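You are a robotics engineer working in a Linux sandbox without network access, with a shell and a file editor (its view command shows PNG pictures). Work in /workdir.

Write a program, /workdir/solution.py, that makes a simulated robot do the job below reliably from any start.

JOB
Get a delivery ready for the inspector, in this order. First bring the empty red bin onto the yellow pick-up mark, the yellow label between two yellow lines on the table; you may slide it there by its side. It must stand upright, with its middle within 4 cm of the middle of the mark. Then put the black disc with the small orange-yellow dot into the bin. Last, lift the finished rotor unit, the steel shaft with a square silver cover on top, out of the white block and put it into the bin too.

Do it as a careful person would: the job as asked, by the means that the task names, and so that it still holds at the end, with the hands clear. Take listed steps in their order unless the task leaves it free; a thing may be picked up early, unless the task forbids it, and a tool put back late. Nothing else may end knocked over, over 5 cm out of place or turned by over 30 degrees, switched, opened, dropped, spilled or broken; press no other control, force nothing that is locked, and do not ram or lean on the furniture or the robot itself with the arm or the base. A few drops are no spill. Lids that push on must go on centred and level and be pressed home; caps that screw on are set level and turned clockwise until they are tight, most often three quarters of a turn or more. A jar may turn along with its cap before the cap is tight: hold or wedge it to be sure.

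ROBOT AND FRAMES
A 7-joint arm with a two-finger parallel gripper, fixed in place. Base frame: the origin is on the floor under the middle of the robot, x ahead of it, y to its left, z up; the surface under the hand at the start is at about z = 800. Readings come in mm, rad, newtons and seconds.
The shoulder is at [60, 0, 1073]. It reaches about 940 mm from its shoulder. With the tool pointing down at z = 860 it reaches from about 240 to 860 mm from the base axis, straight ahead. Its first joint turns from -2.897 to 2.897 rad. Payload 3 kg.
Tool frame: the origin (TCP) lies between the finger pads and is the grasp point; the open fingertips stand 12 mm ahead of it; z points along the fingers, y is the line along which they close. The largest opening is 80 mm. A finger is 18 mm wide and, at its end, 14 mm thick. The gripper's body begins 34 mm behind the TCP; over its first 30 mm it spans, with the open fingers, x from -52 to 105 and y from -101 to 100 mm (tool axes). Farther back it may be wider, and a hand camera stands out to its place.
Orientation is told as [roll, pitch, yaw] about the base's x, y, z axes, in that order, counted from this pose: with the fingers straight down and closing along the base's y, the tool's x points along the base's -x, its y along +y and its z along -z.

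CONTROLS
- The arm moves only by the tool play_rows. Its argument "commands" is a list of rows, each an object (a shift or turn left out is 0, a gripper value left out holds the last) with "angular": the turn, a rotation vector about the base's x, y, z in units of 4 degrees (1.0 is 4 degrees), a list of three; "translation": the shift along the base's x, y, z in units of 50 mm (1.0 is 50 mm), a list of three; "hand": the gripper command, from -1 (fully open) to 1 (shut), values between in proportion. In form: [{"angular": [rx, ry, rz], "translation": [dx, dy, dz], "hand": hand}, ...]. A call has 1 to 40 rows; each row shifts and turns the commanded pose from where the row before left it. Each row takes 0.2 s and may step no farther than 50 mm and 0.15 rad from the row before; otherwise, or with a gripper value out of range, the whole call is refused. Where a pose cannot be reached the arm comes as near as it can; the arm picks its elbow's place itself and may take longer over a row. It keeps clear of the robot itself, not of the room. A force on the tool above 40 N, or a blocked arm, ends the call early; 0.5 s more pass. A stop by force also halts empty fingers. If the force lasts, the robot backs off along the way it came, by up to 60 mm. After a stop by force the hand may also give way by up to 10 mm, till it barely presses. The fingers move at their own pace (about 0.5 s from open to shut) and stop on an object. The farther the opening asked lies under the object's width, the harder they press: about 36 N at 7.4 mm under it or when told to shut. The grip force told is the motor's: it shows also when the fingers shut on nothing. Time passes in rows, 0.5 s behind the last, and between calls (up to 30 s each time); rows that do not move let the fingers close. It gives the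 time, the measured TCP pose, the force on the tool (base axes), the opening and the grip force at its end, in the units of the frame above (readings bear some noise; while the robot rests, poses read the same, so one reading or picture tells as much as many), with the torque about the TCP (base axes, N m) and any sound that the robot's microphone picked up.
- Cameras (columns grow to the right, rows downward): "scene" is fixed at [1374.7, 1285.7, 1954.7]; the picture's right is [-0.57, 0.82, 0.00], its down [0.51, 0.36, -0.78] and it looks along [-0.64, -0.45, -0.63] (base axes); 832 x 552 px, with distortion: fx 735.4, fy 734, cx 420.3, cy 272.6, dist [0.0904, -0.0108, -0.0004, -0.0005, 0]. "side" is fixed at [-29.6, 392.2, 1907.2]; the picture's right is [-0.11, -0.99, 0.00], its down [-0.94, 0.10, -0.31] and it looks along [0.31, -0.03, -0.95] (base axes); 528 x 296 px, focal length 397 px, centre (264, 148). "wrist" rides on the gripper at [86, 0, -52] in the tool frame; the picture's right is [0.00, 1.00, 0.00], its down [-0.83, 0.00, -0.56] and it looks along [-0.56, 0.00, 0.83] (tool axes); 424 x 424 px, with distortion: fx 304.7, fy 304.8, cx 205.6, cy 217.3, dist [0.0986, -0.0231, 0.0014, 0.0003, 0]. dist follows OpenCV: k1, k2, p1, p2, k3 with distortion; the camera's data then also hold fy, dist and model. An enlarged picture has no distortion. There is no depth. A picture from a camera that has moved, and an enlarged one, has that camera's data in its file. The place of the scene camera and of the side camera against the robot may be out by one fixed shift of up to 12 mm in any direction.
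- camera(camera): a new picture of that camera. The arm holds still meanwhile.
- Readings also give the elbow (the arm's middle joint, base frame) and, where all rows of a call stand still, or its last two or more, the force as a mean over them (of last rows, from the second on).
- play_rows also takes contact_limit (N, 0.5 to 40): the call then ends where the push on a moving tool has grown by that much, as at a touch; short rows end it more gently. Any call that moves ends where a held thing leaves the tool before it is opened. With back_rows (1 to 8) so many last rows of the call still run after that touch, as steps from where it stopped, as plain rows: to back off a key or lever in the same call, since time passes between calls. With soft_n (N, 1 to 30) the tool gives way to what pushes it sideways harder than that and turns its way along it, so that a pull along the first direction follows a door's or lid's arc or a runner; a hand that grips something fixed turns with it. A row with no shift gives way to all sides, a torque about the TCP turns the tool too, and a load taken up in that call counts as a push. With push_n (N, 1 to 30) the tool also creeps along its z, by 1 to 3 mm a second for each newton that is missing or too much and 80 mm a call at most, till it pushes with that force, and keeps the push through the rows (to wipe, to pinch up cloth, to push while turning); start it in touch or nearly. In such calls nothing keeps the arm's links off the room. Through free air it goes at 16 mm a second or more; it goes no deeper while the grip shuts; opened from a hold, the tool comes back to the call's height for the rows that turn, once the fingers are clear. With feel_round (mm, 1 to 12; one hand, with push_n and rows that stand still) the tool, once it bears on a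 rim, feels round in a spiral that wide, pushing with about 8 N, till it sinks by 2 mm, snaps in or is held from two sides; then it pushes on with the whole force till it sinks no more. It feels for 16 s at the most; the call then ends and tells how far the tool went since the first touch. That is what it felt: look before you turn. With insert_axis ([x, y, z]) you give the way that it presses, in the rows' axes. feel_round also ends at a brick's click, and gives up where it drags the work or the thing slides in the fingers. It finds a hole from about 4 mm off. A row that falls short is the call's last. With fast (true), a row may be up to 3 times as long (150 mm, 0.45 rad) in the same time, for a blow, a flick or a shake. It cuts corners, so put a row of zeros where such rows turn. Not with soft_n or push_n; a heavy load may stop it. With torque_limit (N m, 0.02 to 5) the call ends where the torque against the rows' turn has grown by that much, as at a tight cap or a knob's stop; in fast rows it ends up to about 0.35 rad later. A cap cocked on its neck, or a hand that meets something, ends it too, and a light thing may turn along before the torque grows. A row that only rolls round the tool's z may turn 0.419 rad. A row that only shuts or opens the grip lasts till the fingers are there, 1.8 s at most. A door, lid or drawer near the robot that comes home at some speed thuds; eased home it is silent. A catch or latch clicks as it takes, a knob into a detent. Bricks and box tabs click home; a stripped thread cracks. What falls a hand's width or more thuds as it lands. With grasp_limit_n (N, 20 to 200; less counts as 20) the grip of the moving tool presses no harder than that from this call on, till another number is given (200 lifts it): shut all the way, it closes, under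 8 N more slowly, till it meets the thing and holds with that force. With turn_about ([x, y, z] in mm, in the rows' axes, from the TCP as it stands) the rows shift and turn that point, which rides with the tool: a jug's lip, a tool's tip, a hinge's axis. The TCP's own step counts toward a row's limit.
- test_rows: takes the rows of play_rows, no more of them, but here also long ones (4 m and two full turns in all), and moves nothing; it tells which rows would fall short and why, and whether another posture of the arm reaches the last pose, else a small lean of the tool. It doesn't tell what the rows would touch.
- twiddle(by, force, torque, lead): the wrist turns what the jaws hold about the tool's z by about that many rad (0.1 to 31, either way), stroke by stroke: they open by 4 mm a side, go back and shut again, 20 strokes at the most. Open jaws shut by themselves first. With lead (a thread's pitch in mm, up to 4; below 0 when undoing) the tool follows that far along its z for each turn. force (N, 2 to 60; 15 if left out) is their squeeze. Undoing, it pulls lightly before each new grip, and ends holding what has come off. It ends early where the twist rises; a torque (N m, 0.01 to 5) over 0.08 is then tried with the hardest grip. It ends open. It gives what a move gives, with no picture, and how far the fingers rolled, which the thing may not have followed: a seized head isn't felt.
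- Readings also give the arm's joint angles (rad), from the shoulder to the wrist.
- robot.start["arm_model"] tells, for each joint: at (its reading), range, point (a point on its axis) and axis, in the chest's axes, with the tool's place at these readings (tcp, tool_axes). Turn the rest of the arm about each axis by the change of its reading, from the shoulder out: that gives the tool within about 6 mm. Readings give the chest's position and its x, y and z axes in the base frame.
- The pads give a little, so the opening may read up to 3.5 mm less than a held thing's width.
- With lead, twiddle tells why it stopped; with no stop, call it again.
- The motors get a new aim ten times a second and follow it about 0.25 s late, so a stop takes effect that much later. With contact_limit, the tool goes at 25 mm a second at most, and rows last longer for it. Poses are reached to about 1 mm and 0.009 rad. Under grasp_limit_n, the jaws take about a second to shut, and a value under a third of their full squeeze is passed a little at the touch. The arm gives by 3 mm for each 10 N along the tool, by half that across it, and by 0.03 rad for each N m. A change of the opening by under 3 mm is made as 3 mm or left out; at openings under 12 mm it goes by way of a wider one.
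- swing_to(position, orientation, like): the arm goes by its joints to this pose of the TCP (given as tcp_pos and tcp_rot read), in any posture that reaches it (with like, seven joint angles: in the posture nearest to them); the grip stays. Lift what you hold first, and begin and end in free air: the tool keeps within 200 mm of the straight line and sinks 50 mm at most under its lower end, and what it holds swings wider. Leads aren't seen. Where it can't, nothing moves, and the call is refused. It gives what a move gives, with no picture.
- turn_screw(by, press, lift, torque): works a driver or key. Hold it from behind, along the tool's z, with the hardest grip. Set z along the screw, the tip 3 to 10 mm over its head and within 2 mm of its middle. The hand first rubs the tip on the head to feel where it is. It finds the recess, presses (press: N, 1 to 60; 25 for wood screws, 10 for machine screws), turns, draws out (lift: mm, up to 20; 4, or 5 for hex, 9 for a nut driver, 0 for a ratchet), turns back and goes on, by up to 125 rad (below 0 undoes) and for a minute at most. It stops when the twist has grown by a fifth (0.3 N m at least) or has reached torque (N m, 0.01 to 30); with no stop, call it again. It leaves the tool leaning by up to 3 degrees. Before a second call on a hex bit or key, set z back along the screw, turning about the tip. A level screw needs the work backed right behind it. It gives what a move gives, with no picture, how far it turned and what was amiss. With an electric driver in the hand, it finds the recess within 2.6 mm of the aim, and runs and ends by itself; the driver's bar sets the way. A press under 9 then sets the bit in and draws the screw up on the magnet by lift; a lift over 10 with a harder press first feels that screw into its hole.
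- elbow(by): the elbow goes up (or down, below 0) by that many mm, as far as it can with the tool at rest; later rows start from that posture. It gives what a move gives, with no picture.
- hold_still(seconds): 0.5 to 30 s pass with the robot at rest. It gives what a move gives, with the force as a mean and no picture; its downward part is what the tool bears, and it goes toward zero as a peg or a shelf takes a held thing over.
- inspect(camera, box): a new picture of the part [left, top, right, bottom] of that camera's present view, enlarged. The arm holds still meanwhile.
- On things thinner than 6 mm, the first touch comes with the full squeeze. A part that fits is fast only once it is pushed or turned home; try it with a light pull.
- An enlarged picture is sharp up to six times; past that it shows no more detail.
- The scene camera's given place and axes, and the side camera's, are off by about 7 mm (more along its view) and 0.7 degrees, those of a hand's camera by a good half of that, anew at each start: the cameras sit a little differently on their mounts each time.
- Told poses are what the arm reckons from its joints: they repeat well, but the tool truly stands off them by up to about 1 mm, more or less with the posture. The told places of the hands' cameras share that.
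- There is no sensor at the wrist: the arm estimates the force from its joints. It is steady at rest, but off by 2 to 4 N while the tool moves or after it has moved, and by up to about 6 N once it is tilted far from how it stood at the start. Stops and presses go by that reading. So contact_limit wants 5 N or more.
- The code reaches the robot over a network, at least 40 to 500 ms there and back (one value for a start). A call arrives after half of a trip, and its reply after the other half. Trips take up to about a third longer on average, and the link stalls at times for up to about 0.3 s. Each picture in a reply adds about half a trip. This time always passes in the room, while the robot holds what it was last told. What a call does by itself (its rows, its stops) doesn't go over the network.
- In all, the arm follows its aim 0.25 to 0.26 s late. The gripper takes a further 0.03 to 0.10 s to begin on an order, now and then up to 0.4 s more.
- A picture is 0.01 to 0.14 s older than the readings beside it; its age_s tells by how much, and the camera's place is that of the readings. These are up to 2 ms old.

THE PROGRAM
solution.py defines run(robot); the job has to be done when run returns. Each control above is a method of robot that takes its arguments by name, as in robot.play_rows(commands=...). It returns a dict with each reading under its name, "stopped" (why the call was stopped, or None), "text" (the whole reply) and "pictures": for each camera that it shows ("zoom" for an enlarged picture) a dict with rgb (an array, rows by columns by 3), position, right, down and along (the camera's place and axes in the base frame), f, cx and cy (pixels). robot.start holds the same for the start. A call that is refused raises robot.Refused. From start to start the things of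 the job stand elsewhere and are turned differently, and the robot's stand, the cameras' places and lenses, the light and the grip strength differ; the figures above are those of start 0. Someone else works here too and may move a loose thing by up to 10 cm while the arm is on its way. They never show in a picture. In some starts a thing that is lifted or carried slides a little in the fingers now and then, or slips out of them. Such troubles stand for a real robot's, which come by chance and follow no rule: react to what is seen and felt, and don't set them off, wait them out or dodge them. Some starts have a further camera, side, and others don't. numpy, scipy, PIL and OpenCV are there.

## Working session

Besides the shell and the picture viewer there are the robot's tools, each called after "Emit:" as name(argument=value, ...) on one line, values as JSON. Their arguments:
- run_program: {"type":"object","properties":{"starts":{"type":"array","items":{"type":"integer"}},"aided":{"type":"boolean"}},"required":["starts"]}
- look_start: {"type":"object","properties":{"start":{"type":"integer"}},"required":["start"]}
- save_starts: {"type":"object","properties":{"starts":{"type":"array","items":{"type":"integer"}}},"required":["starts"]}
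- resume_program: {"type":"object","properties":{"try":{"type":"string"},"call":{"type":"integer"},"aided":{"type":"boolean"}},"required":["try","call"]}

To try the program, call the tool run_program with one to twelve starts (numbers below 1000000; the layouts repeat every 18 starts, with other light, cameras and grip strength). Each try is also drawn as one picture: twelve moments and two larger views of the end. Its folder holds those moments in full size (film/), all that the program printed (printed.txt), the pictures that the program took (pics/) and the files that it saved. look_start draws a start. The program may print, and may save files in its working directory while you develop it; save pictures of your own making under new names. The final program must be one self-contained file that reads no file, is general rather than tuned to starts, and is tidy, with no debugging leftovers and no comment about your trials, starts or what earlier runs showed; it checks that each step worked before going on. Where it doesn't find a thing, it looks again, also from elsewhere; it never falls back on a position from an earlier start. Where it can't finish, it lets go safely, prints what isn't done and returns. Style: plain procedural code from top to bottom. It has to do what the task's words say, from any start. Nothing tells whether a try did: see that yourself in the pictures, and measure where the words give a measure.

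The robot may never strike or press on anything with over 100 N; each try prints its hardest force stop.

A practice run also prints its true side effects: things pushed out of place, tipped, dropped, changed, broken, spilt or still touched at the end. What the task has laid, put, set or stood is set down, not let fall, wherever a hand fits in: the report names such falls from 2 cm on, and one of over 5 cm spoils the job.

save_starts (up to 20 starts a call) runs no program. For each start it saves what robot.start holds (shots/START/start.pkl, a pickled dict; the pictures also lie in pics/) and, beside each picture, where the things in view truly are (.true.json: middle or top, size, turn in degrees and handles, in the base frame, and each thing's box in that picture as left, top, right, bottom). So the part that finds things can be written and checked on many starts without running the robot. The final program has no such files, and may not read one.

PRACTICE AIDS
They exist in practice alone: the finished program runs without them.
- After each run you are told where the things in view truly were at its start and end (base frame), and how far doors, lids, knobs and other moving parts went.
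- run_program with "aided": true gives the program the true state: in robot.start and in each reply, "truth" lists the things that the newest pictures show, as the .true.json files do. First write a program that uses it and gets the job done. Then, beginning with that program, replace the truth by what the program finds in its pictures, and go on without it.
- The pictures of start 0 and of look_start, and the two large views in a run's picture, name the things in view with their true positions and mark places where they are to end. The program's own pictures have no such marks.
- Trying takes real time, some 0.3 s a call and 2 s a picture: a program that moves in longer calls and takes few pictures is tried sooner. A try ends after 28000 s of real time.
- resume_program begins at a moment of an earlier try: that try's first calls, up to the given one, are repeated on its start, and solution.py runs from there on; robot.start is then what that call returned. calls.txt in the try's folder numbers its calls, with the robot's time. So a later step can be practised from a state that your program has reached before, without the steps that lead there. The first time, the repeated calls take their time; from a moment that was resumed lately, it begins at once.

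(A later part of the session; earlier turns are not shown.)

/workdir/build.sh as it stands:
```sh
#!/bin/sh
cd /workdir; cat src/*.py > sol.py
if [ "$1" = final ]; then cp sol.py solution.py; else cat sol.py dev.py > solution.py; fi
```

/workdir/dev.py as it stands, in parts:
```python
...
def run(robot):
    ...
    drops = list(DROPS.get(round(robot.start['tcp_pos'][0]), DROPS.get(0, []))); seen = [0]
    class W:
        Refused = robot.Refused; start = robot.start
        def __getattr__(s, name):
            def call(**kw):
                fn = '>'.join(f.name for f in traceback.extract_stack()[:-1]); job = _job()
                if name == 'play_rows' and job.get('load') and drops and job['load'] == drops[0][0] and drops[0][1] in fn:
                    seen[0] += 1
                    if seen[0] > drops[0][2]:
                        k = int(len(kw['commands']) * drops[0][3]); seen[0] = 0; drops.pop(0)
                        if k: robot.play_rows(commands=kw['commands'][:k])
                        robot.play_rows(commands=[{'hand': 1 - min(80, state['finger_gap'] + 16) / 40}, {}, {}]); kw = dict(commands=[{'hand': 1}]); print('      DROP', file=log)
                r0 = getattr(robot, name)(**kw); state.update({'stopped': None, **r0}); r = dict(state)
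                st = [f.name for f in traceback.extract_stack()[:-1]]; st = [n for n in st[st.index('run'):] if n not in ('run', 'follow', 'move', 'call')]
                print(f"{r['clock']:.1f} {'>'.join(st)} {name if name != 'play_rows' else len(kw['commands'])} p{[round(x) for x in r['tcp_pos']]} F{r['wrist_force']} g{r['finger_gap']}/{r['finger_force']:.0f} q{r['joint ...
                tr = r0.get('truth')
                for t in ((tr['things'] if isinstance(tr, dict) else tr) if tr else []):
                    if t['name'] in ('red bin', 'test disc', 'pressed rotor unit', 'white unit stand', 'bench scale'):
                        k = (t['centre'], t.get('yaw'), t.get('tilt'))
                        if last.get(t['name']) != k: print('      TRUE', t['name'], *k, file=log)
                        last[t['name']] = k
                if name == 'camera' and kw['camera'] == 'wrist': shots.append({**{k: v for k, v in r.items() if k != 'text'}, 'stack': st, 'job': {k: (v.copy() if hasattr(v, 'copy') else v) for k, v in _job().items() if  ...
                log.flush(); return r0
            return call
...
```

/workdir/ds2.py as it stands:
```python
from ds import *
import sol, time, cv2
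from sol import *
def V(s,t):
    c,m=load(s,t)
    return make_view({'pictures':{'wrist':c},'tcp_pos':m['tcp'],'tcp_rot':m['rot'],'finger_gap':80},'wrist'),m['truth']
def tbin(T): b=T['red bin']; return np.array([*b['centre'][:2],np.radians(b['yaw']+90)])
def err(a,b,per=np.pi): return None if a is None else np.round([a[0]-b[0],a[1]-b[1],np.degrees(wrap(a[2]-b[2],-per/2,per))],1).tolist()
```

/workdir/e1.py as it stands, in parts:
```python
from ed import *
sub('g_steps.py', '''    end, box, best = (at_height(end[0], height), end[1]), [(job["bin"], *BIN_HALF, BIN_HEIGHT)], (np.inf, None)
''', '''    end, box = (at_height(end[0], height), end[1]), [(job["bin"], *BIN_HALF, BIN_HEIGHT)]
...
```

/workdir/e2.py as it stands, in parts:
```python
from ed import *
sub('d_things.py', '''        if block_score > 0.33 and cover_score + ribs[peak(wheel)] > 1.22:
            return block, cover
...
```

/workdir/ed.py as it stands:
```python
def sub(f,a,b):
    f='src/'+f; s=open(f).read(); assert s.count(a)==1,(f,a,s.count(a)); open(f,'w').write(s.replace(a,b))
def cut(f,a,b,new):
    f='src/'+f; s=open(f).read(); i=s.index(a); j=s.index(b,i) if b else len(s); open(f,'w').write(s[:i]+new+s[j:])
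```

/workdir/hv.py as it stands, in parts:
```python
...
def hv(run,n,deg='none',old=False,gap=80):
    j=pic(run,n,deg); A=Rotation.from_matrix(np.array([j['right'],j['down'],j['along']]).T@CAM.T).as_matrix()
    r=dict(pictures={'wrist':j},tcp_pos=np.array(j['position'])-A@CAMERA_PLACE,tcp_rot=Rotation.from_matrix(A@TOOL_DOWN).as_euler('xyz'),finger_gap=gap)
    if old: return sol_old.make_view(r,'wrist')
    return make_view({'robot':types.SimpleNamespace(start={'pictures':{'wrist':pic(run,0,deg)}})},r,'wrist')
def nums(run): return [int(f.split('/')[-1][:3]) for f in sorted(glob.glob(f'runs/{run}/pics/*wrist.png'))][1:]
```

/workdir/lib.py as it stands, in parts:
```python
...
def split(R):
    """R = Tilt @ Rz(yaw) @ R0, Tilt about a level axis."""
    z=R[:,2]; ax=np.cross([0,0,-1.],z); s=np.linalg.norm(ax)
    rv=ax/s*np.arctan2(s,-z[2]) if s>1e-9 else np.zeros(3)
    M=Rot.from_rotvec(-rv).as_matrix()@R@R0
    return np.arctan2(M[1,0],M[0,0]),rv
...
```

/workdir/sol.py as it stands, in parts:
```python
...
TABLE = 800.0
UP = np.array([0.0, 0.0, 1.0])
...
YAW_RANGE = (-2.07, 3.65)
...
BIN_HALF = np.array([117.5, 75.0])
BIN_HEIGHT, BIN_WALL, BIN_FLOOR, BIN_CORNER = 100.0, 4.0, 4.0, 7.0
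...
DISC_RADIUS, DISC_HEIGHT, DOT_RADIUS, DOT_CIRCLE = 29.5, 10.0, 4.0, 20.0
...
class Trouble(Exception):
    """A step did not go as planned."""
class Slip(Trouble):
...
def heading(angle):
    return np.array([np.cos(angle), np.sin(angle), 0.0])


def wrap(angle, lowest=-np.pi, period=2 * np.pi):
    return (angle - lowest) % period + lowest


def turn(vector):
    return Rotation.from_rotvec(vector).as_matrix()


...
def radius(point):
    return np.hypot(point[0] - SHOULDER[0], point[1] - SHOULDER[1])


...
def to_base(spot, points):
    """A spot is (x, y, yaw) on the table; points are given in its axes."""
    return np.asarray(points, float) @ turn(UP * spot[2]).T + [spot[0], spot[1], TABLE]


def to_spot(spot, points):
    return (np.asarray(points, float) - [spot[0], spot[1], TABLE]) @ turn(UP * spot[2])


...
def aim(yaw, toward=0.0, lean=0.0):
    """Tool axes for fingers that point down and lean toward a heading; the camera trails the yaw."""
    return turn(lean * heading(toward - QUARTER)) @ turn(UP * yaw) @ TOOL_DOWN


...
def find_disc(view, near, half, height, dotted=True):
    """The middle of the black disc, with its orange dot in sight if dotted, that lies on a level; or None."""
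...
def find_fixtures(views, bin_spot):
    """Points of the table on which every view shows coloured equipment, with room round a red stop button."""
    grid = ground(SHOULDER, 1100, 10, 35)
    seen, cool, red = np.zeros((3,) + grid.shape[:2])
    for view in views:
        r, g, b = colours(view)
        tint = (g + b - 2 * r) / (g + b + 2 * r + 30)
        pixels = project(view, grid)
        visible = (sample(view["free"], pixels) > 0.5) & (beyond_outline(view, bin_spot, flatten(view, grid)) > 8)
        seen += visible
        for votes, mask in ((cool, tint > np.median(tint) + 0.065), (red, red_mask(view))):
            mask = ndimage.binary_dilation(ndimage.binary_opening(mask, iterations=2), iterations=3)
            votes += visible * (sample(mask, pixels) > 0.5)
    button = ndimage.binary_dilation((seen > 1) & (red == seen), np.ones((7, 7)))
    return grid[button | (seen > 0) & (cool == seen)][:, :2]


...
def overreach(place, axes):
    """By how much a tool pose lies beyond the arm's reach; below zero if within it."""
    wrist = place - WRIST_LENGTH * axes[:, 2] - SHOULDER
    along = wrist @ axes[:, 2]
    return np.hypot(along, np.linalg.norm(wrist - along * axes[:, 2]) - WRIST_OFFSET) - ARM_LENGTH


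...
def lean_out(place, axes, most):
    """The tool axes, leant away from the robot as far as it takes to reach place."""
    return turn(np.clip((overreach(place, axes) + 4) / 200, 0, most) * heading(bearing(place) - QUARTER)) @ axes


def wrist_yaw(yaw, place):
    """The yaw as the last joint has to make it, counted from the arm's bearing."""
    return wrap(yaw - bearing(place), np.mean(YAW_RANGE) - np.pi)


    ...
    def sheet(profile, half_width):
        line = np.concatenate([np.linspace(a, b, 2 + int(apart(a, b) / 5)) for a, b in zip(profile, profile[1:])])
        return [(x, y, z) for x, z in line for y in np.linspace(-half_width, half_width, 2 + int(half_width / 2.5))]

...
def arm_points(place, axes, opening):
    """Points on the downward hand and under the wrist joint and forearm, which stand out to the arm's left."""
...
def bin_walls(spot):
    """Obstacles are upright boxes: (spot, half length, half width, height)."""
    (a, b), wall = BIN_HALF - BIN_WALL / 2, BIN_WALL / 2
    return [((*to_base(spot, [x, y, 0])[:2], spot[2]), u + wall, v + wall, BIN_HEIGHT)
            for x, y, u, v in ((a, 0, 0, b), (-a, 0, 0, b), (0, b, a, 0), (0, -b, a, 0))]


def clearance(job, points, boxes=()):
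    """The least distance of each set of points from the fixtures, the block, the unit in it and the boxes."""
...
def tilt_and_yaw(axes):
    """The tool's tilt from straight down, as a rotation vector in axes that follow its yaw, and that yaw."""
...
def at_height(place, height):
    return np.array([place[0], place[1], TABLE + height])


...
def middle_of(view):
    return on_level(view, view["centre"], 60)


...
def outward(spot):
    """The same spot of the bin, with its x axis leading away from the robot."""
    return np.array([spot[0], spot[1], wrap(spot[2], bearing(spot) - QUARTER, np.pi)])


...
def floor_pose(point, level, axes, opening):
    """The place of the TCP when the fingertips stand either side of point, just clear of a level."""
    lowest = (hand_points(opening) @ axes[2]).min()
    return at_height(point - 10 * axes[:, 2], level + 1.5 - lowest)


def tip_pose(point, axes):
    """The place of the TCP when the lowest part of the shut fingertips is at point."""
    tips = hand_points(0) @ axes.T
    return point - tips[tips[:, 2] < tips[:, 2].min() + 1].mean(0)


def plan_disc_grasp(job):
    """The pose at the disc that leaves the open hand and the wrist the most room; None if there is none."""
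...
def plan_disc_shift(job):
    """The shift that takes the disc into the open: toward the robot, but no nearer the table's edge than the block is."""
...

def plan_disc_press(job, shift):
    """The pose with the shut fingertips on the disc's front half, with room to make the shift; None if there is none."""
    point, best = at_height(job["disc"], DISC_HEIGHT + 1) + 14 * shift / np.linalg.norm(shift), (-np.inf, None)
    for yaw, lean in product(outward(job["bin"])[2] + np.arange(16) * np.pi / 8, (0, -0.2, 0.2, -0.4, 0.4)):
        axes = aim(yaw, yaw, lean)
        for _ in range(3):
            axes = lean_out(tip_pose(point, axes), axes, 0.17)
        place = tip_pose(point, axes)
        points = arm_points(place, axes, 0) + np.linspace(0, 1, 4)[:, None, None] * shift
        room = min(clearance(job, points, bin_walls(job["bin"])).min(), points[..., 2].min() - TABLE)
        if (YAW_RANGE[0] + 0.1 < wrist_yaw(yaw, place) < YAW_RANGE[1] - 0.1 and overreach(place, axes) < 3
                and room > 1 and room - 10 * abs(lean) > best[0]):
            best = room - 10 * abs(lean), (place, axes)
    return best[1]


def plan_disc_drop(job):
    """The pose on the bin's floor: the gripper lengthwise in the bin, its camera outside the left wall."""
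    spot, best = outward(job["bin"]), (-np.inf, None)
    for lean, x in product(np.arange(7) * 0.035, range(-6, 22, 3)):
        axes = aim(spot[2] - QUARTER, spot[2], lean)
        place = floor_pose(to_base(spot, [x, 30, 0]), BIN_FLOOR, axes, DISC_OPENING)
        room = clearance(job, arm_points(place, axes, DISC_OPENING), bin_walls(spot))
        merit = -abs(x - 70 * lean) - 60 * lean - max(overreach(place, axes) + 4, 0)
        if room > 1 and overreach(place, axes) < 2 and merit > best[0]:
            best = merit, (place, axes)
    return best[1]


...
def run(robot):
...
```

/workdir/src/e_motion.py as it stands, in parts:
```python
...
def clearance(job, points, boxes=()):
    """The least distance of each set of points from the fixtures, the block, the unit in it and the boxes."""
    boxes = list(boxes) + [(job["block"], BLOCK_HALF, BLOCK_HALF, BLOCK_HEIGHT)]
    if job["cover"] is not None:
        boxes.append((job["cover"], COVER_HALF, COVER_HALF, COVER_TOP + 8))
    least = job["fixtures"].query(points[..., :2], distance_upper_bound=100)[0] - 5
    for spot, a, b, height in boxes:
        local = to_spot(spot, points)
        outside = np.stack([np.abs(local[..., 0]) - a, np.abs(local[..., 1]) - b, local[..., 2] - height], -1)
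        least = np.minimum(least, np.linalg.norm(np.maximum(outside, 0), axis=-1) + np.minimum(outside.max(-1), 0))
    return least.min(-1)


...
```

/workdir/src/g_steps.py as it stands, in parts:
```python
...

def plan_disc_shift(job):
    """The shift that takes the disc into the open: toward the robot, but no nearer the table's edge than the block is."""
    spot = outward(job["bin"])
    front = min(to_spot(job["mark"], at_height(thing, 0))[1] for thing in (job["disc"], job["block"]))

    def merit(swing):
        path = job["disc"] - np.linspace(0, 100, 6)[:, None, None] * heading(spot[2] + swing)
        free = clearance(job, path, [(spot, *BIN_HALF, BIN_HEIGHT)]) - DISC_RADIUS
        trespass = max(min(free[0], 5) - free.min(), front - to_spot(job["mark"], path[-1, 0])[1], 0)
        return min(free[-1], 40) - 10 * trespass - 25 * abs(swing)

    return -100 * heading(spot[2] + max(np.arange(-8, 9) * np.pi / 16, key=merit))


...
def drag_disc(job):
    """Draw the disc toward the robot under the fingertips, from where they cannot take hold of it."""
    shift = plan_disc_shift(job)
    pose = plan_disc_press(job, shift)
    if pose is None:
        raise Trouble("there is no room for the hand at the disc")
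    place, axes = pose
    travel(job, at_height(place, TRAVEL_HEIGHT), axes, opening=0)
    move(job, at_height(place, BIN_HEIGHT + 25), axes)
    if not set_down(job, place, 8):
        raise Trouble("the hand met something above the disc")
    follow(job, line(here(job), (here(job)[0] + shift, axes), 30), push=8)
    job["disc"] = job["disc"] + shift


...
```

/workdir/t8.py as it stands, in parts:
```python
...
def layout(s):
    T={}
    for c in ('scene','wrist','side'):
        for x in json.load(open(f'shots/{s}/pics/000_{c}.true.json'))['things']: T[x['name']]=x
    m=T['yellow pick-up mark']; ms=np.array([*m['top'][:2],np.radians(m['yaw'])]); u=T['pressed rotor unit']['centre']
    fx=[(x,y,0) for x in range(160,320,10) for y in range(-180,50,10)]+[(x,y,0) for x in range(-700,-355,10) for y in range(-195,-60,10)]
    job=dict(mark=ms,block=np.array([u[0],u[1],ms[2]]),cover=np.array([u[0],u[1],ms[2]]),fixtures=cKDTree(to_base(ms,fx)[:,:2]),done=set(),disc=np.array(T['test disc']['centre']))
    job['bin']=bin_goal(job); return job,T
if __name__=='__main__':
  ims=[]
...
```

View /workdir/v/a.png

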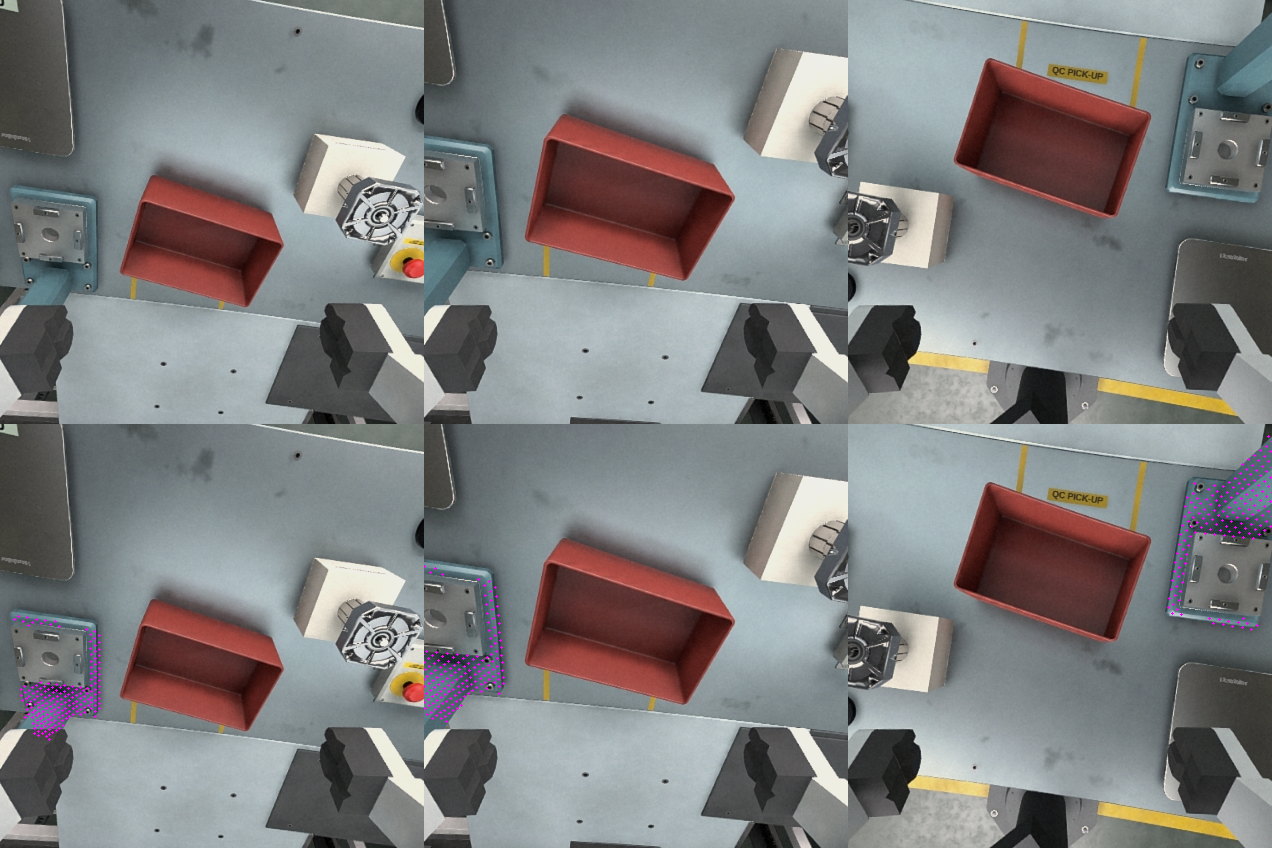

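```bash
cd /workdir && cat > t37.py <<'EOF'
from t8 import *
job,T=layout(6)
job.update(bin=np.array([554,627,np.radians(46)]),disc=np.array([446,679,806.5]))
sp=outward(job['bin']); disc=job['disc']
print('block',to_spot(sp,at_height(job['block'],0)),'disc',to_spot(sp,disc),radius(disc))
rows=[]
for yaw in sp[2]+np.arange(24)*np.pi/12:
    wrist=wrist_yaw(yaw,disc)
    for lean,shift in product((0,-.12,.12,-.25,.25,-.42,.42),(0,-6,6)):
        axes=lean_out(disc+UP*8,aim(yaw,yaw,lean),.05); place=floor_pose(disc+shift*axes[:,1],0,axes,80)
        pts=arm_points(place,axes,80); r=clearance(job,pts[:,None],bin_walls(job['bin'])); i=r.argmin()
        rows.append((min(r.min(),3-overreach(place,axes)),round(np.degrees(wrap(yaw-sp[2]))),round(wrist,2),lean,shift,round(r.min(),1),round(overreach(place,axes),1),((pts[i]-place)@axes).round(),to_spot(sp,pts[i]).round()))
rows.sort(key=lambda r:-r[0])
for r in rows[:14]: print(*r[1:])
shift=plan_disc_shift(job); print('shift',shift@turn(UP*sp[2]))
point=at_height(disc,DISC_HEIGHT+1)+14*shift/100; rows=[]
for yaw,lean in product(sp[2]+np.arange(16)*np.pi/8,(0,-.2,.2,-.4,.4)):
    axes=aim(yaw,yaw,lean)
    for _ in range(3): axes=lean_out(tip_pose(point,axes),axes,.17)
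    place=tip_pose(point,axes); pts=(arm_points(place,axes,0)+np.linspace(0,1,4)[:,None,None]*shift)
    r=clearance(job,pts[:,:,None],bin_walls(job['bin'])); k,i=np.unravel_index(r.argmin(),r.shape)
    rows.append((min(r.min(),3-overreach(place,axes)),round(np.degrees(wrap(yaw-sp[2]))),round(wrist_yaw(yaw,place),2),lean,r.min(1).round(),round(pts[...,2].min()-800),round(overreach(place,axes),1),((pts[0,i]-place)@axes).round(),to_spot(sp,pts[k,i]).round()))
rows.sort(key=lambda r:-r[0])
for r in rows[:14]: print(*r[1:])
EOF
python t37.py
```

```text
block [-254.24138525  222.96707834    0.        ] disc [-37.61743439 113.8109337    6.5       ] 781.0486540542785
90 1.32 -0.12 0 0.3 -10.3 [ 54. -15. -80.] [-23.  71. 100.]
90 1.32 -0.12 -6 0.3 -4.5 [ 54. -15. -80.] [-17.  71. 100.]
90 1.32 -0.12 6 0.3 -16.0 [ 54. -15. -80.] [-29.  71. 100.]
105 1.58 -0.12 6 0.2 -22.8 [ 58. -15. -78.] [-17.  71.  99.]
90 1.32 0.12 6 0.2 -28.6 [ 31. -11. -88.] [-33.  71.  98.]
90 1.32 0.12 0 0.2 -22.7 [ 31. -11. -88.] [-27.  71.  98.]
90 1.32 0.12 -6 0.2 -16.9 [ 31. -11. -88.] [-21.  71.  98.]
0 -0.25 0 -6 0.1 -18.4 [-20. -37. -62.] [-17.  71.  76.]
-180 2.89 0 6 0.1 -18.4 [ 17.  37. -34.] [-21.  71.  48.]
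-90 -1.82 0 6 0.0 -11.2 [-39.  16. -46.] [-16.  75.  60.]
-90 -1.82 0 0 0.0 -17.0 [-39.  16. -46.] [-22.  75.  60.]
-90 -1.82 0 -6 0.0 -22.8 [-39.  16. -46.] [-28.  75.  60.]
75 1.06 -0.12 -6 -0.1 1.0 [  17. -101.  -34.] [63. 75. 50.]
0 -0.25 -0.12 -6 -0.4 -4.3 [-23. -32. -86.] [-8. 75. 99.]
shift [-92.38795325  38.26834324   0.        ]
-180 2.88 0.2 [-1. -1. -2. -1.] 11 -5.4 [ 17.  71. -34.] [-97.  73.  54.]
0 -0.26 -0.2 [-1. -1. -2. -1.] 11 -5.4 [-17. -71. -34.] [-97.  73.  54.]
-180 2.88 0 [-1.  0. -2.  4.] 11 -28.7 [  7.  71. -34.] [-105.   73.   57.]
0 -0.26 0 [-1.  0. -2.  1.] 11 -28.7 [-17. -71. -34.] [-95.  73.  57.]
-67 -1.44 0 [-2. -1.  9.  1.] 11 -28.7 [-20. -71. -62.] [-109.   73.   85.]
-90 -1.84 -0.4 [-2. -1. -1.  4.] 11 -43.4 [-22.  -2. -77.] [-53.  73.  88.]
90 1.3 0.4 [-2. -1. -1.  3.] 11 -43.4 [ 22.  62. -77.] [-112.   73.   88.]
113 1.69 0.2 [-2. -2. -2. -2.] 11 -23.5 [ 18.  76. -39.] [-114.   73.   59.]
113 1.7 0 [-2. -2. -2. -2.] 11 -28.7 [ 93.  -2. -48.] [-105.   73.   72.]
158 2.48 0.2 [-2. -2. -2. 13.] 11 -4.5 [ 20.  67. -62.] [-115.   73.   81.]
158 2.47 0.4 [-2. -2. -2. 16.] 11 -5.2 [ 22.  96. -81.] [-116.   46.   87.]
-67 -1.45 -0.2 [-2. -2.  4. 14.] 11 -23.5 [-52. -11. -73.] [-69.  73.  86.]
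135 2.09 0.2 [-2. -2. -2. -2.] 11 -10.8 [ 18.  47. -39.] [-71.  73.  59.]
-67 -1.44 -0.4 [-2. -2. -2. 10.] 11 -14.3 [-23.   2. -86.] [-29.  73.  96.]
```

```bash
cd /workdir && cp sol.py sol_prev.py && cat > e3.py <<'EOF'
from ed import *
cut('g_steps.py','def plan_disc_press','def plan_disc_drop','''def plan_disc_press(job, shift):
    """The pose with the shut fingertips on the disc's front half, with room to make the shift; None if there is none."""
    yaws, best = outward(job["bin"])[2] + np.arange(16) * np.pi / 8, (-np.inf, None)
    for aside, yaw, lean in product((0, -10, 10, -19, 19), yaws, (0, -0.1, 0.1, -0.2, 0.2, -0.4, 0.4)):
        merit, axes = -10 * abs(lean) - abs(aside) / 4, aim(yaw, yaw, lean)
        if merit + 12 < best[0] or not YAW_RANGE[0] + 0.1 < wrist_yaw(yaw, job["disc"]) < YAW_RANGE[1] - 0.1:
            continue
        offset = ((14 - abs(aside) / 3) * shift + aside * np.cross(UP, shift)) / np.linalg.norm(shift)
        point = at_height(job["disc"] + offset, DISC_HEIGHT + 1)
        for _ in range(3):
            axes = lean_out(tip_pose(point, axes), axes, 0.17)
        place = tip_pose(point, axes)
        points = arm_points(place, axes, 0) + np.linspace(0, 1, 4)[:, None, None] * shift
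        room = min(clearance(job, points, bin_walls(job["bin"])).min(), points[..., 2].min() - TABLE)
        if overreach(place, axes) < 3 and room > 1 and merit + room > best[0]:
            best = merit + room, (place, axes)
    return best[1]


''')
sub('d_things.py','''(cool, tint > np.median(tint) + 0.065)''','''(cool, (tint > np.median(tint) + 0.065) & (g > 0.25 * np.median(g)))''')
EOF
PYTHONPATH=. python e3.py && ./build.sh final && cat > t38.py <<'EOF'
from t8 import *
import sol_prev,sys,time
from multiprocessing import Pool
def one(s):
    job,T=layout(s); sp=outward(job['bin']); out=[]
    for x in range(-230,110,26):
        for y in list(range(-104,105,35))+[105,112,120,130,145,165,190,220,250,280]:
            p=to_base(sp,[x,y,6.5])
            if clearance(job,p[None],[(sp,*BIN_HALF,BIN_HEIGHT)])<29.4: continue
            j=dict(job,disc=p)
            if plan_disc_grasp(j) is not None: out.append((x,y,0)); continue
            sh=plan_disc_shift(j)
            out.append((x,y,1 if sol_prev.plan_disc_press(j,sh) is not None else 2 if plan_disc_press(j,sh) is not None else 3))
    return s,to_spot(sp,at_height(job['block'],0)),radius(sp),out
if __name__=='__main__':
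    S=[int(a) for a in sys.argv[1].split(',')]
    with Pool(2) as P: R=P.map(one,S)
    ims=[]
    for s,b,r,out in R:
        im=np.full((480,420,3),255,np.uint8); Q=lambda x,y:(int(300-y),int(150-x))
        cv2.rectangle(im,Q(117,75),Q(-117,-75),(200,0,0),1); cv2.rectangle(im,Q(b[0]+55,b[1]+55),Q(b[0]-55,b[1]-55),(0,0,0),1)
        for x,y,k in out: cv2.circle(im,Q(x,y),4,[(0,170,0),(0,0,255),(255,170,0),(255,0,255)][k],-1)
        cv2.putText(im,f'{s} r{r:.0f}',(3,14),0,.5,(0,0,0),1); ims.append(im); print(s,np.bincount([k for *_,k in out],minlength=4))
    sheet(ims,3)
EOF
time OMP_NUM_THREADS=1 python t38.py 6,5,15,11,1,14
```

```text
6 [90  5  6 49]
5 [93  1  6 46]
15 [91  8  1 51]
11 [117  14   3  31]
1 [149  11   3   2]
14 [137   5   7   7]
real	9m6.604s
user	16m38.193s
sys	0m0.117s
```

View /workdir/v/a.png

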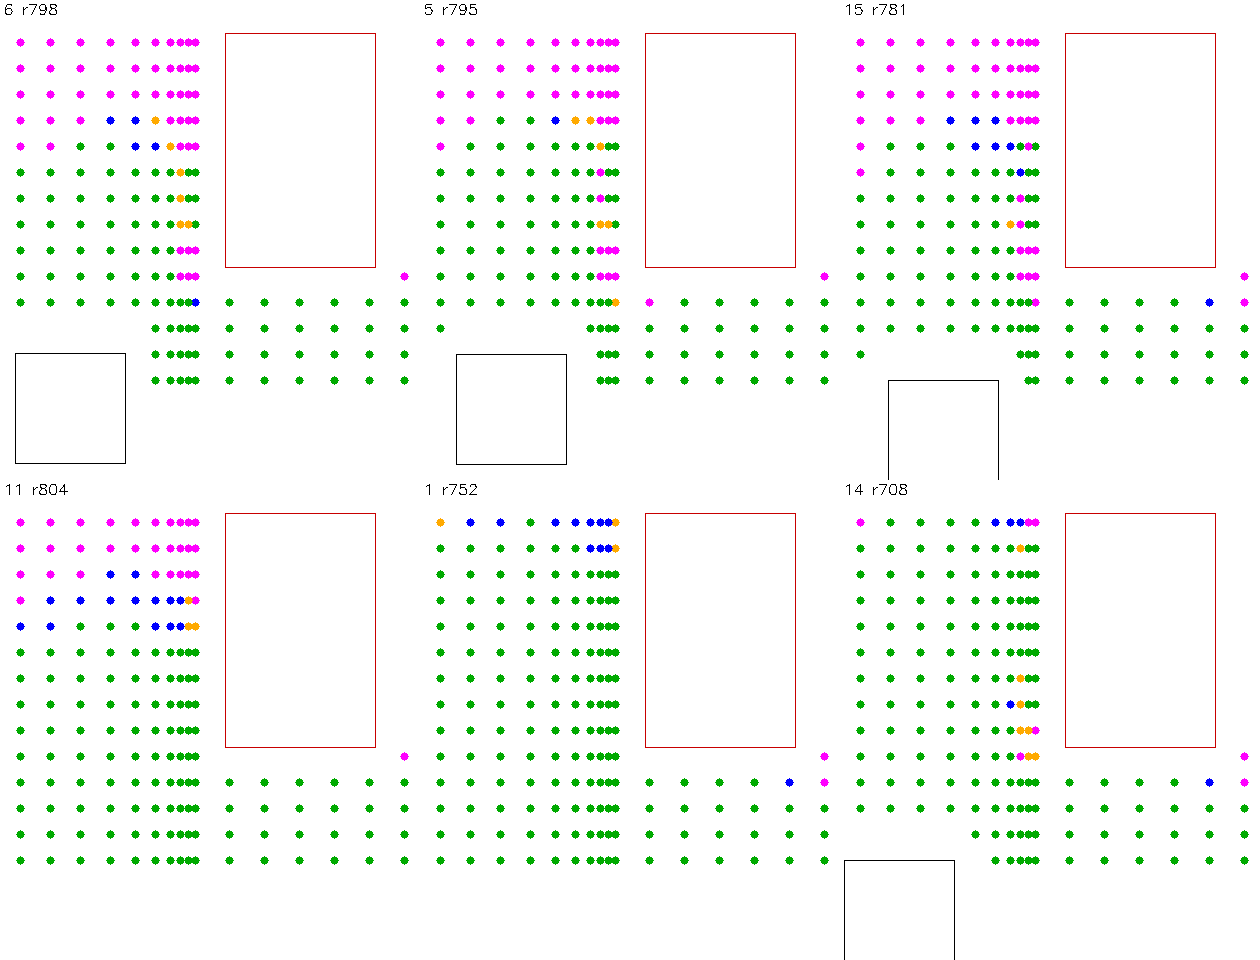

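```bash
cd /workdir && cat > t39.py <<'EOF'
from t8 import *
import time
for s,pts in ((6,[(-100,105),(-100,112),(-100,120),(-126,105),(-126,120),(4,105),(4,120)]),(5,[(-100,112),(-126,105),(-22,120),(-48,120),(-152,71)]),(15,[(-100,105),(-126,112),(-152,105),(-74,120),(-48,120)])):
    job,T=layout(s); sp=outward(job['bin'])
    for x,y in pts:
        j=dict(job,disc=to_base(sp,[x,y,6.5])); t=time.time(); row=[]
        for L,a in ((1,90),(45,90),(45,120),(45,150),(45,180),(80,180),(80,200)):
            sh=L*heading(sp[2]+np.radians(a)); p=plan_disc_press(j,sh)
            row.append(f"{L}/{a}:"+('-' if p is None else f"{np.degrees(wrap(tilt_and_yaw(p[1])[1]-sp[2])):.0f},{np.hypot(*p[1][:2,2]):.1f}"))
        print(s,x,y,'shift',(plan_disc_shift(j)@turn(UP*sp[2])).round()[:2],*row,round(time.time()-t,1),flush=True)
EOF
python t39.py
```

```text
6 -100 105 shift [-100.    0.] 1/90:90,0.0 45/90:- 45/120:- 45/150:- 45/180:- 80/180:- 80/200:- 16.1
6 -100 112 shift [-100.    0.] 1/90:90,0.1 45/90:- 45/120:- 45/150:-90,0.0 45/180:-90,0.0 80/180:-90,0.1 80/200:- 16.1
6 -100 120 shift [-98. -20.] 1/90:-90,0.0 45/90:-45,0.0 45/120:-45,0.1 45/150:-67,0.0 45/180:-90,0.1 80/180:-90,0.1 80/200:- 15.5
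6 -126 105 shift [-100.    0.] 1/90:0,0.0 45/90:-180,0.0 45/120:90,0.0 45/150:0,0.1 45/180:-23,0.1 80/180:- 80/200:- 17.0
6 -126 120 shift [-98. -20.] 1/90:-90,0.0 45/90:-67,0.0 45/120:0,0.1 45/150:0,0.0 45/180:-90,0.1 80/180:- 80/200:- 14.7
6 4 105 shift [-92.  38.] 1/90:90,0.2 45/90:- 45/120:90,0.1 45/150:90,0.1 45/180:90,0.1 80/180:90,0.1 80/200:- 16.3
6 4 120 shift [-92.  38.] 1/90:-90,0.2 45/90:-90,0.2 45/120:-90,0.3 45/150:-89,0.2 45/180:90,0.1 80/180:90,0.2 80/200:- 15.8
5 -100 112 shift [-98. -20.] 1/90:113,0.1 45/90:- 45/120:- 45/150:- 45/180:-90,0.0 80/180:-90,0.1 80/200:- 17.2
5 -126 105 shift [-98. -20.] 1/90:0,0.0 45/90:-180,0.0 45/120:-180,0.1 45/150:0,0.1 45/180:- 80/180:- 80/200:- 16.9
5 -22 120 shift [-92.  38.] 1/90:-90,0.0 45/90:-90,0.0 45/120:-90,0.0 45/150:-90,0.0 45/180:-90,0.0 80/180:-90,0.0 80/200:- 15.5
5 -48 120 shift [-98.  20.] 1/90:-90,0.0 45/90:-90,0.0 45/120:-90,0.0 45/150:-90,0.0 45/180:-68,0.0 80/180:-68,0.0 80/200:- 15.9
5 -152 71 shift [-100.   -0.] 1/90:0,0.0 45/90:0,0.0 45/120:- 45/150:- 45/180:- 80/180:- 80/200:- 18.6
15 -100 105 shift [-100.    0.] 1/90:90,0.0 45/90:- 45/120:67,0.4 45/150:- 45/180:- 80/180:- 80/200:- 18.3
15 -126 112 shift [-92. -38.] 1/90:-23,0.0 45/90:-23,0.0 45/120:-180,0.0 45/150:-180,0.1 45/180:-67,0.1 80/180:- 80/200:- 16.0
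15 -152 105 shift [-92. -38.] 1/90:0,0.1 45/90:-180,0.1 45/120:-180,0.2 45/150:0,0.1 45/180:-90,0.1 80/180:- 80/200:- 12.1
15 -74 120 shift [-100.    0.] 1/90:-90,0.0 45/90:-90,0.0 45/120:-90,0.0 45/150:-90,0.0 45/180:-67,0.0 80/180:-67,0.0 80/200:- 16.4
15 -48 120 shift [-98.  20.] 1/90:-90,0.0 45/90:-90,0.0 45/120:-90,0.2 45/150:-90,0.0 45/180:-90,0.0 80/180:-67,0.0 80/200:- 15.2
```

```bash
cd /workdir && cat > e4.py <<'EOF'
from ed import *
cut('g_steps.py','def plan_disc_shift','def plan_disc_drop','''def disc_shifts(job):
    """Shifts that take the disc into the open, the best first; none ends nearer the table's edge than the block stands."""
    spot, rated = outward(job["bin"]), []
    front = min(to_spot(job["mark"], at_height(thing, 0))[1] for thing in (job["disc"], job["block"]))
    for length, swing in product((100, 70, 45), np.arange(-6, 7) * np.pi / 12):
        path = job["disc"] - np.linspace(0, length, 6)[:, None, None] * heading(spot[2] + swing)
        free = clearance(job, path, [(spot, *BIN_HALF, BIN_HEIGHT)]) - DISC_RADIUS
        if free.min() > min(free[0], 5) - 2 and to_spot(job["mark"], path[-1, 0])[1] > front - 2:
            rated.append((min(free[-1], 40) + length / 5 - 25 * abs(swing), path[-1, 0] - job["disc"]))
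    return [shift for _, shift in sorted(rated, key=lambda each: -each[0])]


def plan_disc_press(job, shift):
    """The pose with the shut fingertips on the disc's front half, with room to make the shift; None if there is none."""
    yaws, best = outward(job["bin"])[2] + np.arange(16) * np.pi / 8, (-np.inf, None)
    for yaw, lean in product(yaws, (0, -0.1, 0.1, -0.2, 0.2, -0.4, 0.4)):
        if not YAW_RANGE[0] + 0.1 < wrist_yaw(yaw, job["disc"]) < YAW_RANGE[1] - 0.1:
            continue
        for aside in (0, -10, 10, -19, 19):
            offset = ((14 - abs(aside) / 3) * shift + aside * np.cross(UP, shift)) / np.linalg.norm(shift)
            point, axes = at_height(job["disc"] + offset, DISC_HEIGHT + 1), aim(yaw, yaw, lean)
            for _ in range(3):
                axes = lean_out(tip_pose(point, axes), axes, 0.17)
            place = tip_pose(point, axes)
            if overreach(place, axes) < 3:
                points = arm_points(place, axes, 0) + np.linspace(0, 1, 4)[:, None, None] * shift
                room = min(clearance(job, points, bin_walls(job["bin"])).min(), points[..., 2].min() - TABLE)
                merit = room - 10 * abs(lean) - abs(aside) / 4
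                if room > 1 and merit > best[0]:
                    best = merit, (place, axes)
    return best[1]


''')
sub('g_steps.py','''    shift = plan_disc_shift(job)
    pose = plan_disc_press(job, shift)
    if pose is None:
        raise Trouble("there is no room for the hand at the disc")
''','''    for shift in disc_shifts(job):
        pose = plan_disc_press(job, shift)
        if pose is not None:
            break
    else:
        raise Trouble("there is no room for the hand at the disc")
''')
EOF
PYTHONPATH=. python e4.py && ./build.sh final && cat > t40.py <<'EOF'
from t8 import *
import cProfile,pstats,time
job,T=layout(6); sp=outward(job['bin']); j=dict(job,disc=to_base(sp,[-100,112,6.5]))
S=disc_shifts(j); print(len(S))
cProfile.run('plan_disc_press(j,S[0])','v/prof'); pstats.Stats('v/prof').sort_stats('cumtime').print_stats(8)
EOF
python t40.py | cut -c1-150 | grep -v '^$'
```

```text
20
Thu Dec 24 15:55:34 2026    v/prof
         381602 function calls (381594 primitive calls) in 2.736 seconds
   Ordered by: cumulative time
   List reduced from 99 to 8 due to restriction <8>
   ncalls  tottime  percall  cumtime  percall filename:lineno(function)
        1    0.000    0.000    2.736    2.736 {built-in method builtins.exec}
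        1    0.000    0.000    2.736    2.736 <string>:1(<module>)
        1    0.046    0.046    2.736    2.736 /workdir/sol.py:994(plan_disc_press)
      490    0.844    0.002    2.426    0.005 /workdir/sol.py:524(clearance)
    12370    1.233    0.000    1.233    0.000 {method 'reduce' of 'numpy.ufunc' objects}
     2940    0.001    0.000    0.871    0.000 {method 'max' of 'numpy.ndarray' objects}
```

```bash
cd /workdir && cat > e5.py <<'EOF'
from ed import *
sub('e_motion.py','''        local = to_spot(spot, points)
        outside = np.stack([np.abs(local[..., 0]) - a, np.abs(local[..., 1]) - b, local[..., 2] - height], -1)
        least = np.minimum(least, np.linalg.norm(np.maximum(outside, 0), axis=-1) + np.minimum(outside.max(-1), 0))
''','''        x, y, z = np.moveaxis(to_spot(spot, points), -1, 0)
        outside = np.array([np.abs(x) - a, np.abs(y) - b, z - height])
        least = np.minimum(least, np.linalg.norm(np.maximum(outside, 0), axis=0) + np.minimum(outside.max(0), 0))
''')
EOF
PYTHONPATH=. python e5.py && ./build.sh final && python t40.py | cut -c1-150 | grep -v '^$' | head -9
cat > t41.py <<'EOF'
from t8 import *
import sys,time
from multiprocessing import Pool
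def solve(job,p):
    j=dict(job,disc=p)
    for n in range(4):
        if plan_disc_grasp(j) is not None: return n
        for sh in disc_shifts(j):
            if plan_disc_press(j,sh) is not None: break
        else: return 4
        j['disc']=j['disc']+sh
    return 4
def one(s):
    job,T=layout(s); sp=outward(job['bin']); out=[]
    pts=[(x,y) for x in range(-178,20,26) for y in (105,112,120,130)]+[(-152,y) for y in (-104,-69,36,71)]+[(-126,-104)]
    for x,y in pts:
        p=to_base(sp,[x,y,6.5])
        if clearance(job,p[None],[(sp,*BIN_HALF,BIN_HEIGHT)])<29.4: continue
        out.append((x,y,solve(job,p)))
    return s,to_spot(sp,at_height(job['block'],0)),radius(sp),out
if __name__=='__main__':
    S=[int(a) for a in sys.argv[1].split(',')]
    with Pool(2) as P: R=P.map(one,S)
    for s,b,r,out in R: print(s,b.round(),round(r),np.bincount([k for *_,k in out],minlength=5),[(x,y) for x,y,k in out if k==4])
EOF
time OMP_NUM_THREADS=1 python t41.py 6,5,15,14
```

```text
20
Thu Dec 24 15:55:50 2026    v/prof
         422762 function calls (422754 primitive calls) in 1.480 seconds
   Ordered by: cumulative time
   List reduced from 96 to 8 due to restriction <8>
   ncalls  tottime  percall  cumtime  percall filename:lineno(function)
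        1    0.000    0.000    1.480    1.480 {built-in method builtins.exec}
        1    0.000    0.000    1.480    1.480 <string>:1(<module>)
        1    0.047    0.047    1.480    1.480 /workdir/sol.py:994(plan_disc_press)
6 [-259.  230.    0.] 798 [21 14  0  0  2] [(-100, 105), (-126, -104)]
5 [-260.  209.    0.] 795 [23 12  0  0  2] [(-100, 105), (-126, -104)]
15 [-286.  197.    0.] 781 [21 15  0  0  1] [(-126, -104)]
14 [-285.  241.    0.] 708 [25 10  0  0  2] [(-100, 105), (-126, -104)]
real	4m29.186s
user	7m26.718s
sys	0m11.463s
```

```bash
cd /workdir && sed -i 's/product((100, 70, 45), np.arange(-6, 7)/product((100, 70, 45, 25), np.arange(-6, 7)/' src/g_steps.py && ./build.sh final && cat > t42.py <<'EOF'
from t41 import *
for s in (6,5,14):
    job,T=layout(s); sp=outward(job['bin'])
    for x,y in ((-100,105),(-110,105),(-90,105)):
        t=time.time(); print(s,x,y,solve(job,to_base(sp,[x,y,6.5])),round(time.time()-t),flush=True)
EOF
python t42.py
cat > t43.py <<'EOF'
from hv import *
import sol_prev,re
# fixture points near the disc, on degraded pictures
runs=sorted(os.path.basename(d) for d in glob.glob('runs/058_start1*')+glob.glob('runs/064_start*'))
for run in runs:
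    out=[]
    for deg in ('none','blue','warm','dark'):
        N=nums(run)[:3]; V=[hv(run,n,deg) for n in N]
        b=next((b for b in map(find_bin,V[::-1]) if b is not None),None)
        if b is None: out.append('nobin'); continue
        d=next((d for d in (find_disc(v,middle_of(v),400,0) for v in V) if d is not None),None)
        r=[]
        for m in (sol_prev,sol):
            f=m.find_fixtures(V,b); r.append(f"{len(f)}/{'-' if d is None or not len(f) else round(cKDTree(f).query(d[:2])[0])}")
        out.append('>'.join(r))
    print(run,*out,flush=True)
EOF
python t43.py
```

```text
6 -100 105 2 61
6 -110 105 4 64
6 -90 105 0 0
5 -100 105 2 65
5 -110 105 4 49
5 -90 105 0 0
14 -100 105 1 56
14 -110 105 4 44
14 -90 105 0 0
058_start128 120/219>107/219 120/219>107/219 120/219>107/219 112/->107/-
058_start129 173/->173/- 175/->175/- 173/->173/- 157/->157/-
058_start130 121/256>115/256 122/256>115/256 121/256>114/256 114/264>114/264
058_start131 196/433>196/433 216/423>216/423 226/423>226/423 170/433>170/433
058_start132 197/->197/- 199/->199/- 197/->197/- 182/->182/-
058_start133 193/155>191/155 193/155>191/155 193/155>191/155 180/155>180/155
058_start134 197/229>177/229 197/229>174/229 197/229>175/229 184/229>170/229
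058_start135 291/127>291/127 303/127>303/127 292/127>292/127 251/157>251/157
058_start136 194/152>194/152 197/152>197/152 246/152>246/152 240/151>240/151
058_start137 141/8>56/155 160/3>75/144 141/8>58/144 81/152>52/378
058_start138 118/->113/- 128/->123/- 144/->139/- 99/->95/-
058_start139 237/->237/- 238/->238/- 238/->238/- 223/->223/-
064_start1016 199/236>193/236 199/236>193/236 199/236>193/236 186/236>185/236
064_start132 190/->189/- 192/->191/- 191/->190/- 180/->179/-
064_start137 309/3>160/136 333/3>179/124 310/8>161/126 232/15>152/358
064_start2054 132/211>108/211 226/211>186/211 131/212>102/212 129/212>108/212
064_start3067 211/161>203/161 224/161>213/161 211/161>203/161 208/161>200/161
```

```bash
cd /workdir && python - <<'EOF'
s=open('dev.py').read()
s=s.replace("    class W:\n        Refused = robot.Refused; start = robot.start\n","    first = dict(robot.start, pictures={c: (robot.start.get('pictures') or {}).get(c) or robot.camera(camera=c)['pictures'][c] for c in ('scene', 'wrist')})\n    class W:\n        Refused = robot.Refused; start = first\n")
open('dev.py','w').write(s)
EOF
./build.sh; tail -8 runs/064_start132/calls.txt
```

```text
89 173.6 s camera
90 178.1 s play_rows
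91 178.2 s camera
92 183.6 s play_rows
93 183.7 s camera
94 184.0 s camera
95 188.3 s play_rows
96 188.4 s camera
```

Emit:
resume_program(try="064_start132", call=95)

```text
start 132: the program ran to its end; ended at 350 s after 81 calls; force stops 0; side effects: none; picture: runs/065_start132/film.png
truly, at the start (base frame, mm): red bin middle [469.0, 557.0, 850.0], turned -145.0 degrees; yellow pick-up mark top [581.0, 638.0, 800.0], turned -45.0 degrees; test disc middle [56.0, 590.0, 806.0], turned -107.0 degrees; pressed rotor unit middle [217.0, 599.0, 886.0], turned -45.0 degrees; bench scale middle [534.0, 188.0, 809.0], turned -45.0 degrees; bench scale tare button middle [512.0, 88.0, 819.0], slid to -0.0 (shut 0.0, open 2.0); arbor press ram middle [679.0, 396.0, 1123.0], slid to 0.0 (shut 0.0, open 39.0); arbor press lever middle [715.0, 369.0, 1228.0], turned to -0.0 degrees (shut 0.0, open 90.0); gauge measure button middle [610.0, 19.0, 842.0], slid to -0.0 (shut 0.0, open 4.0); gauge probe middle [703.0, 5.0, 955.0], slid to -0.0 (shut 0.0, open 60.0)
truly, at the end (base frame, mm): red bin middle [554.0, 627.0, 850.0], turned -44.0 degrees; yellow pick-up mark top [581.0, 638.0, 800.0], turned -45.0 degrees; test disc middle [530.0, 648.0, 810.0], turned 102.0 degrees; pressed rotor unit middle [560.0, 604.0, 831.0], turned -129.0 degrees; arbor press ram middle [679.0, 396.0, 1123.0], slid to 0.0 (shut 0.0, open 39.0); arbor press lever middle [715.0, 369.0, 1228.0], turned to -0.0 degrees (shut 0.0, open 90.0); back cover of the pressed unit middle [603.0, 649.0, 846.0], turned to 1.9 degrees (shut 0.0, open 360.0); white unit stand middle [217.0, 599.0, 834.0], turned -45.0 degrees
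truly, parts that move: bench scale tare button slides from 0 (shut) to 2 (open) mm: -0 at the start, -0 to -0 on the way, -0 at the end; arbor press ram slides from 0 (shut) to 39 (open) mm: 0 at the start, 0 to 0 on the way, 0 at the end; arbor press lever turns from 0 (shut) to 90 (open) degrees: -0 at the start, -0 to -0 on the way, -0 at the end; gauge measure button slides from 0 (shut) to 4 (open) mm: -0 at the start, -0 to -0 on the way, -0 at the end; gauge probe slides from 0 (shut) to 60 (open) mm: -0 at the start, -0 to -0 on the way, -0 at the end; back cover of the pressed unit turns from 0 (shut) to 360 (open) degrees: 0 at the start, 0 to 1.9 on the way, 1.9 at the end; red emergency stop slides from 0 (shut) to 8 (open) mm: 0 at the start, 0 to 0 on the way, 0 at the end; press power switch turns from 0 (shut) to 90 (open) degrees: 90 at the start, 90 to 90 on the way, 90 at the end
Trouble: the disc lay where the fingers could not take hold of it.
Done: the bin is on the mark, with the disc and the unit in it.
```

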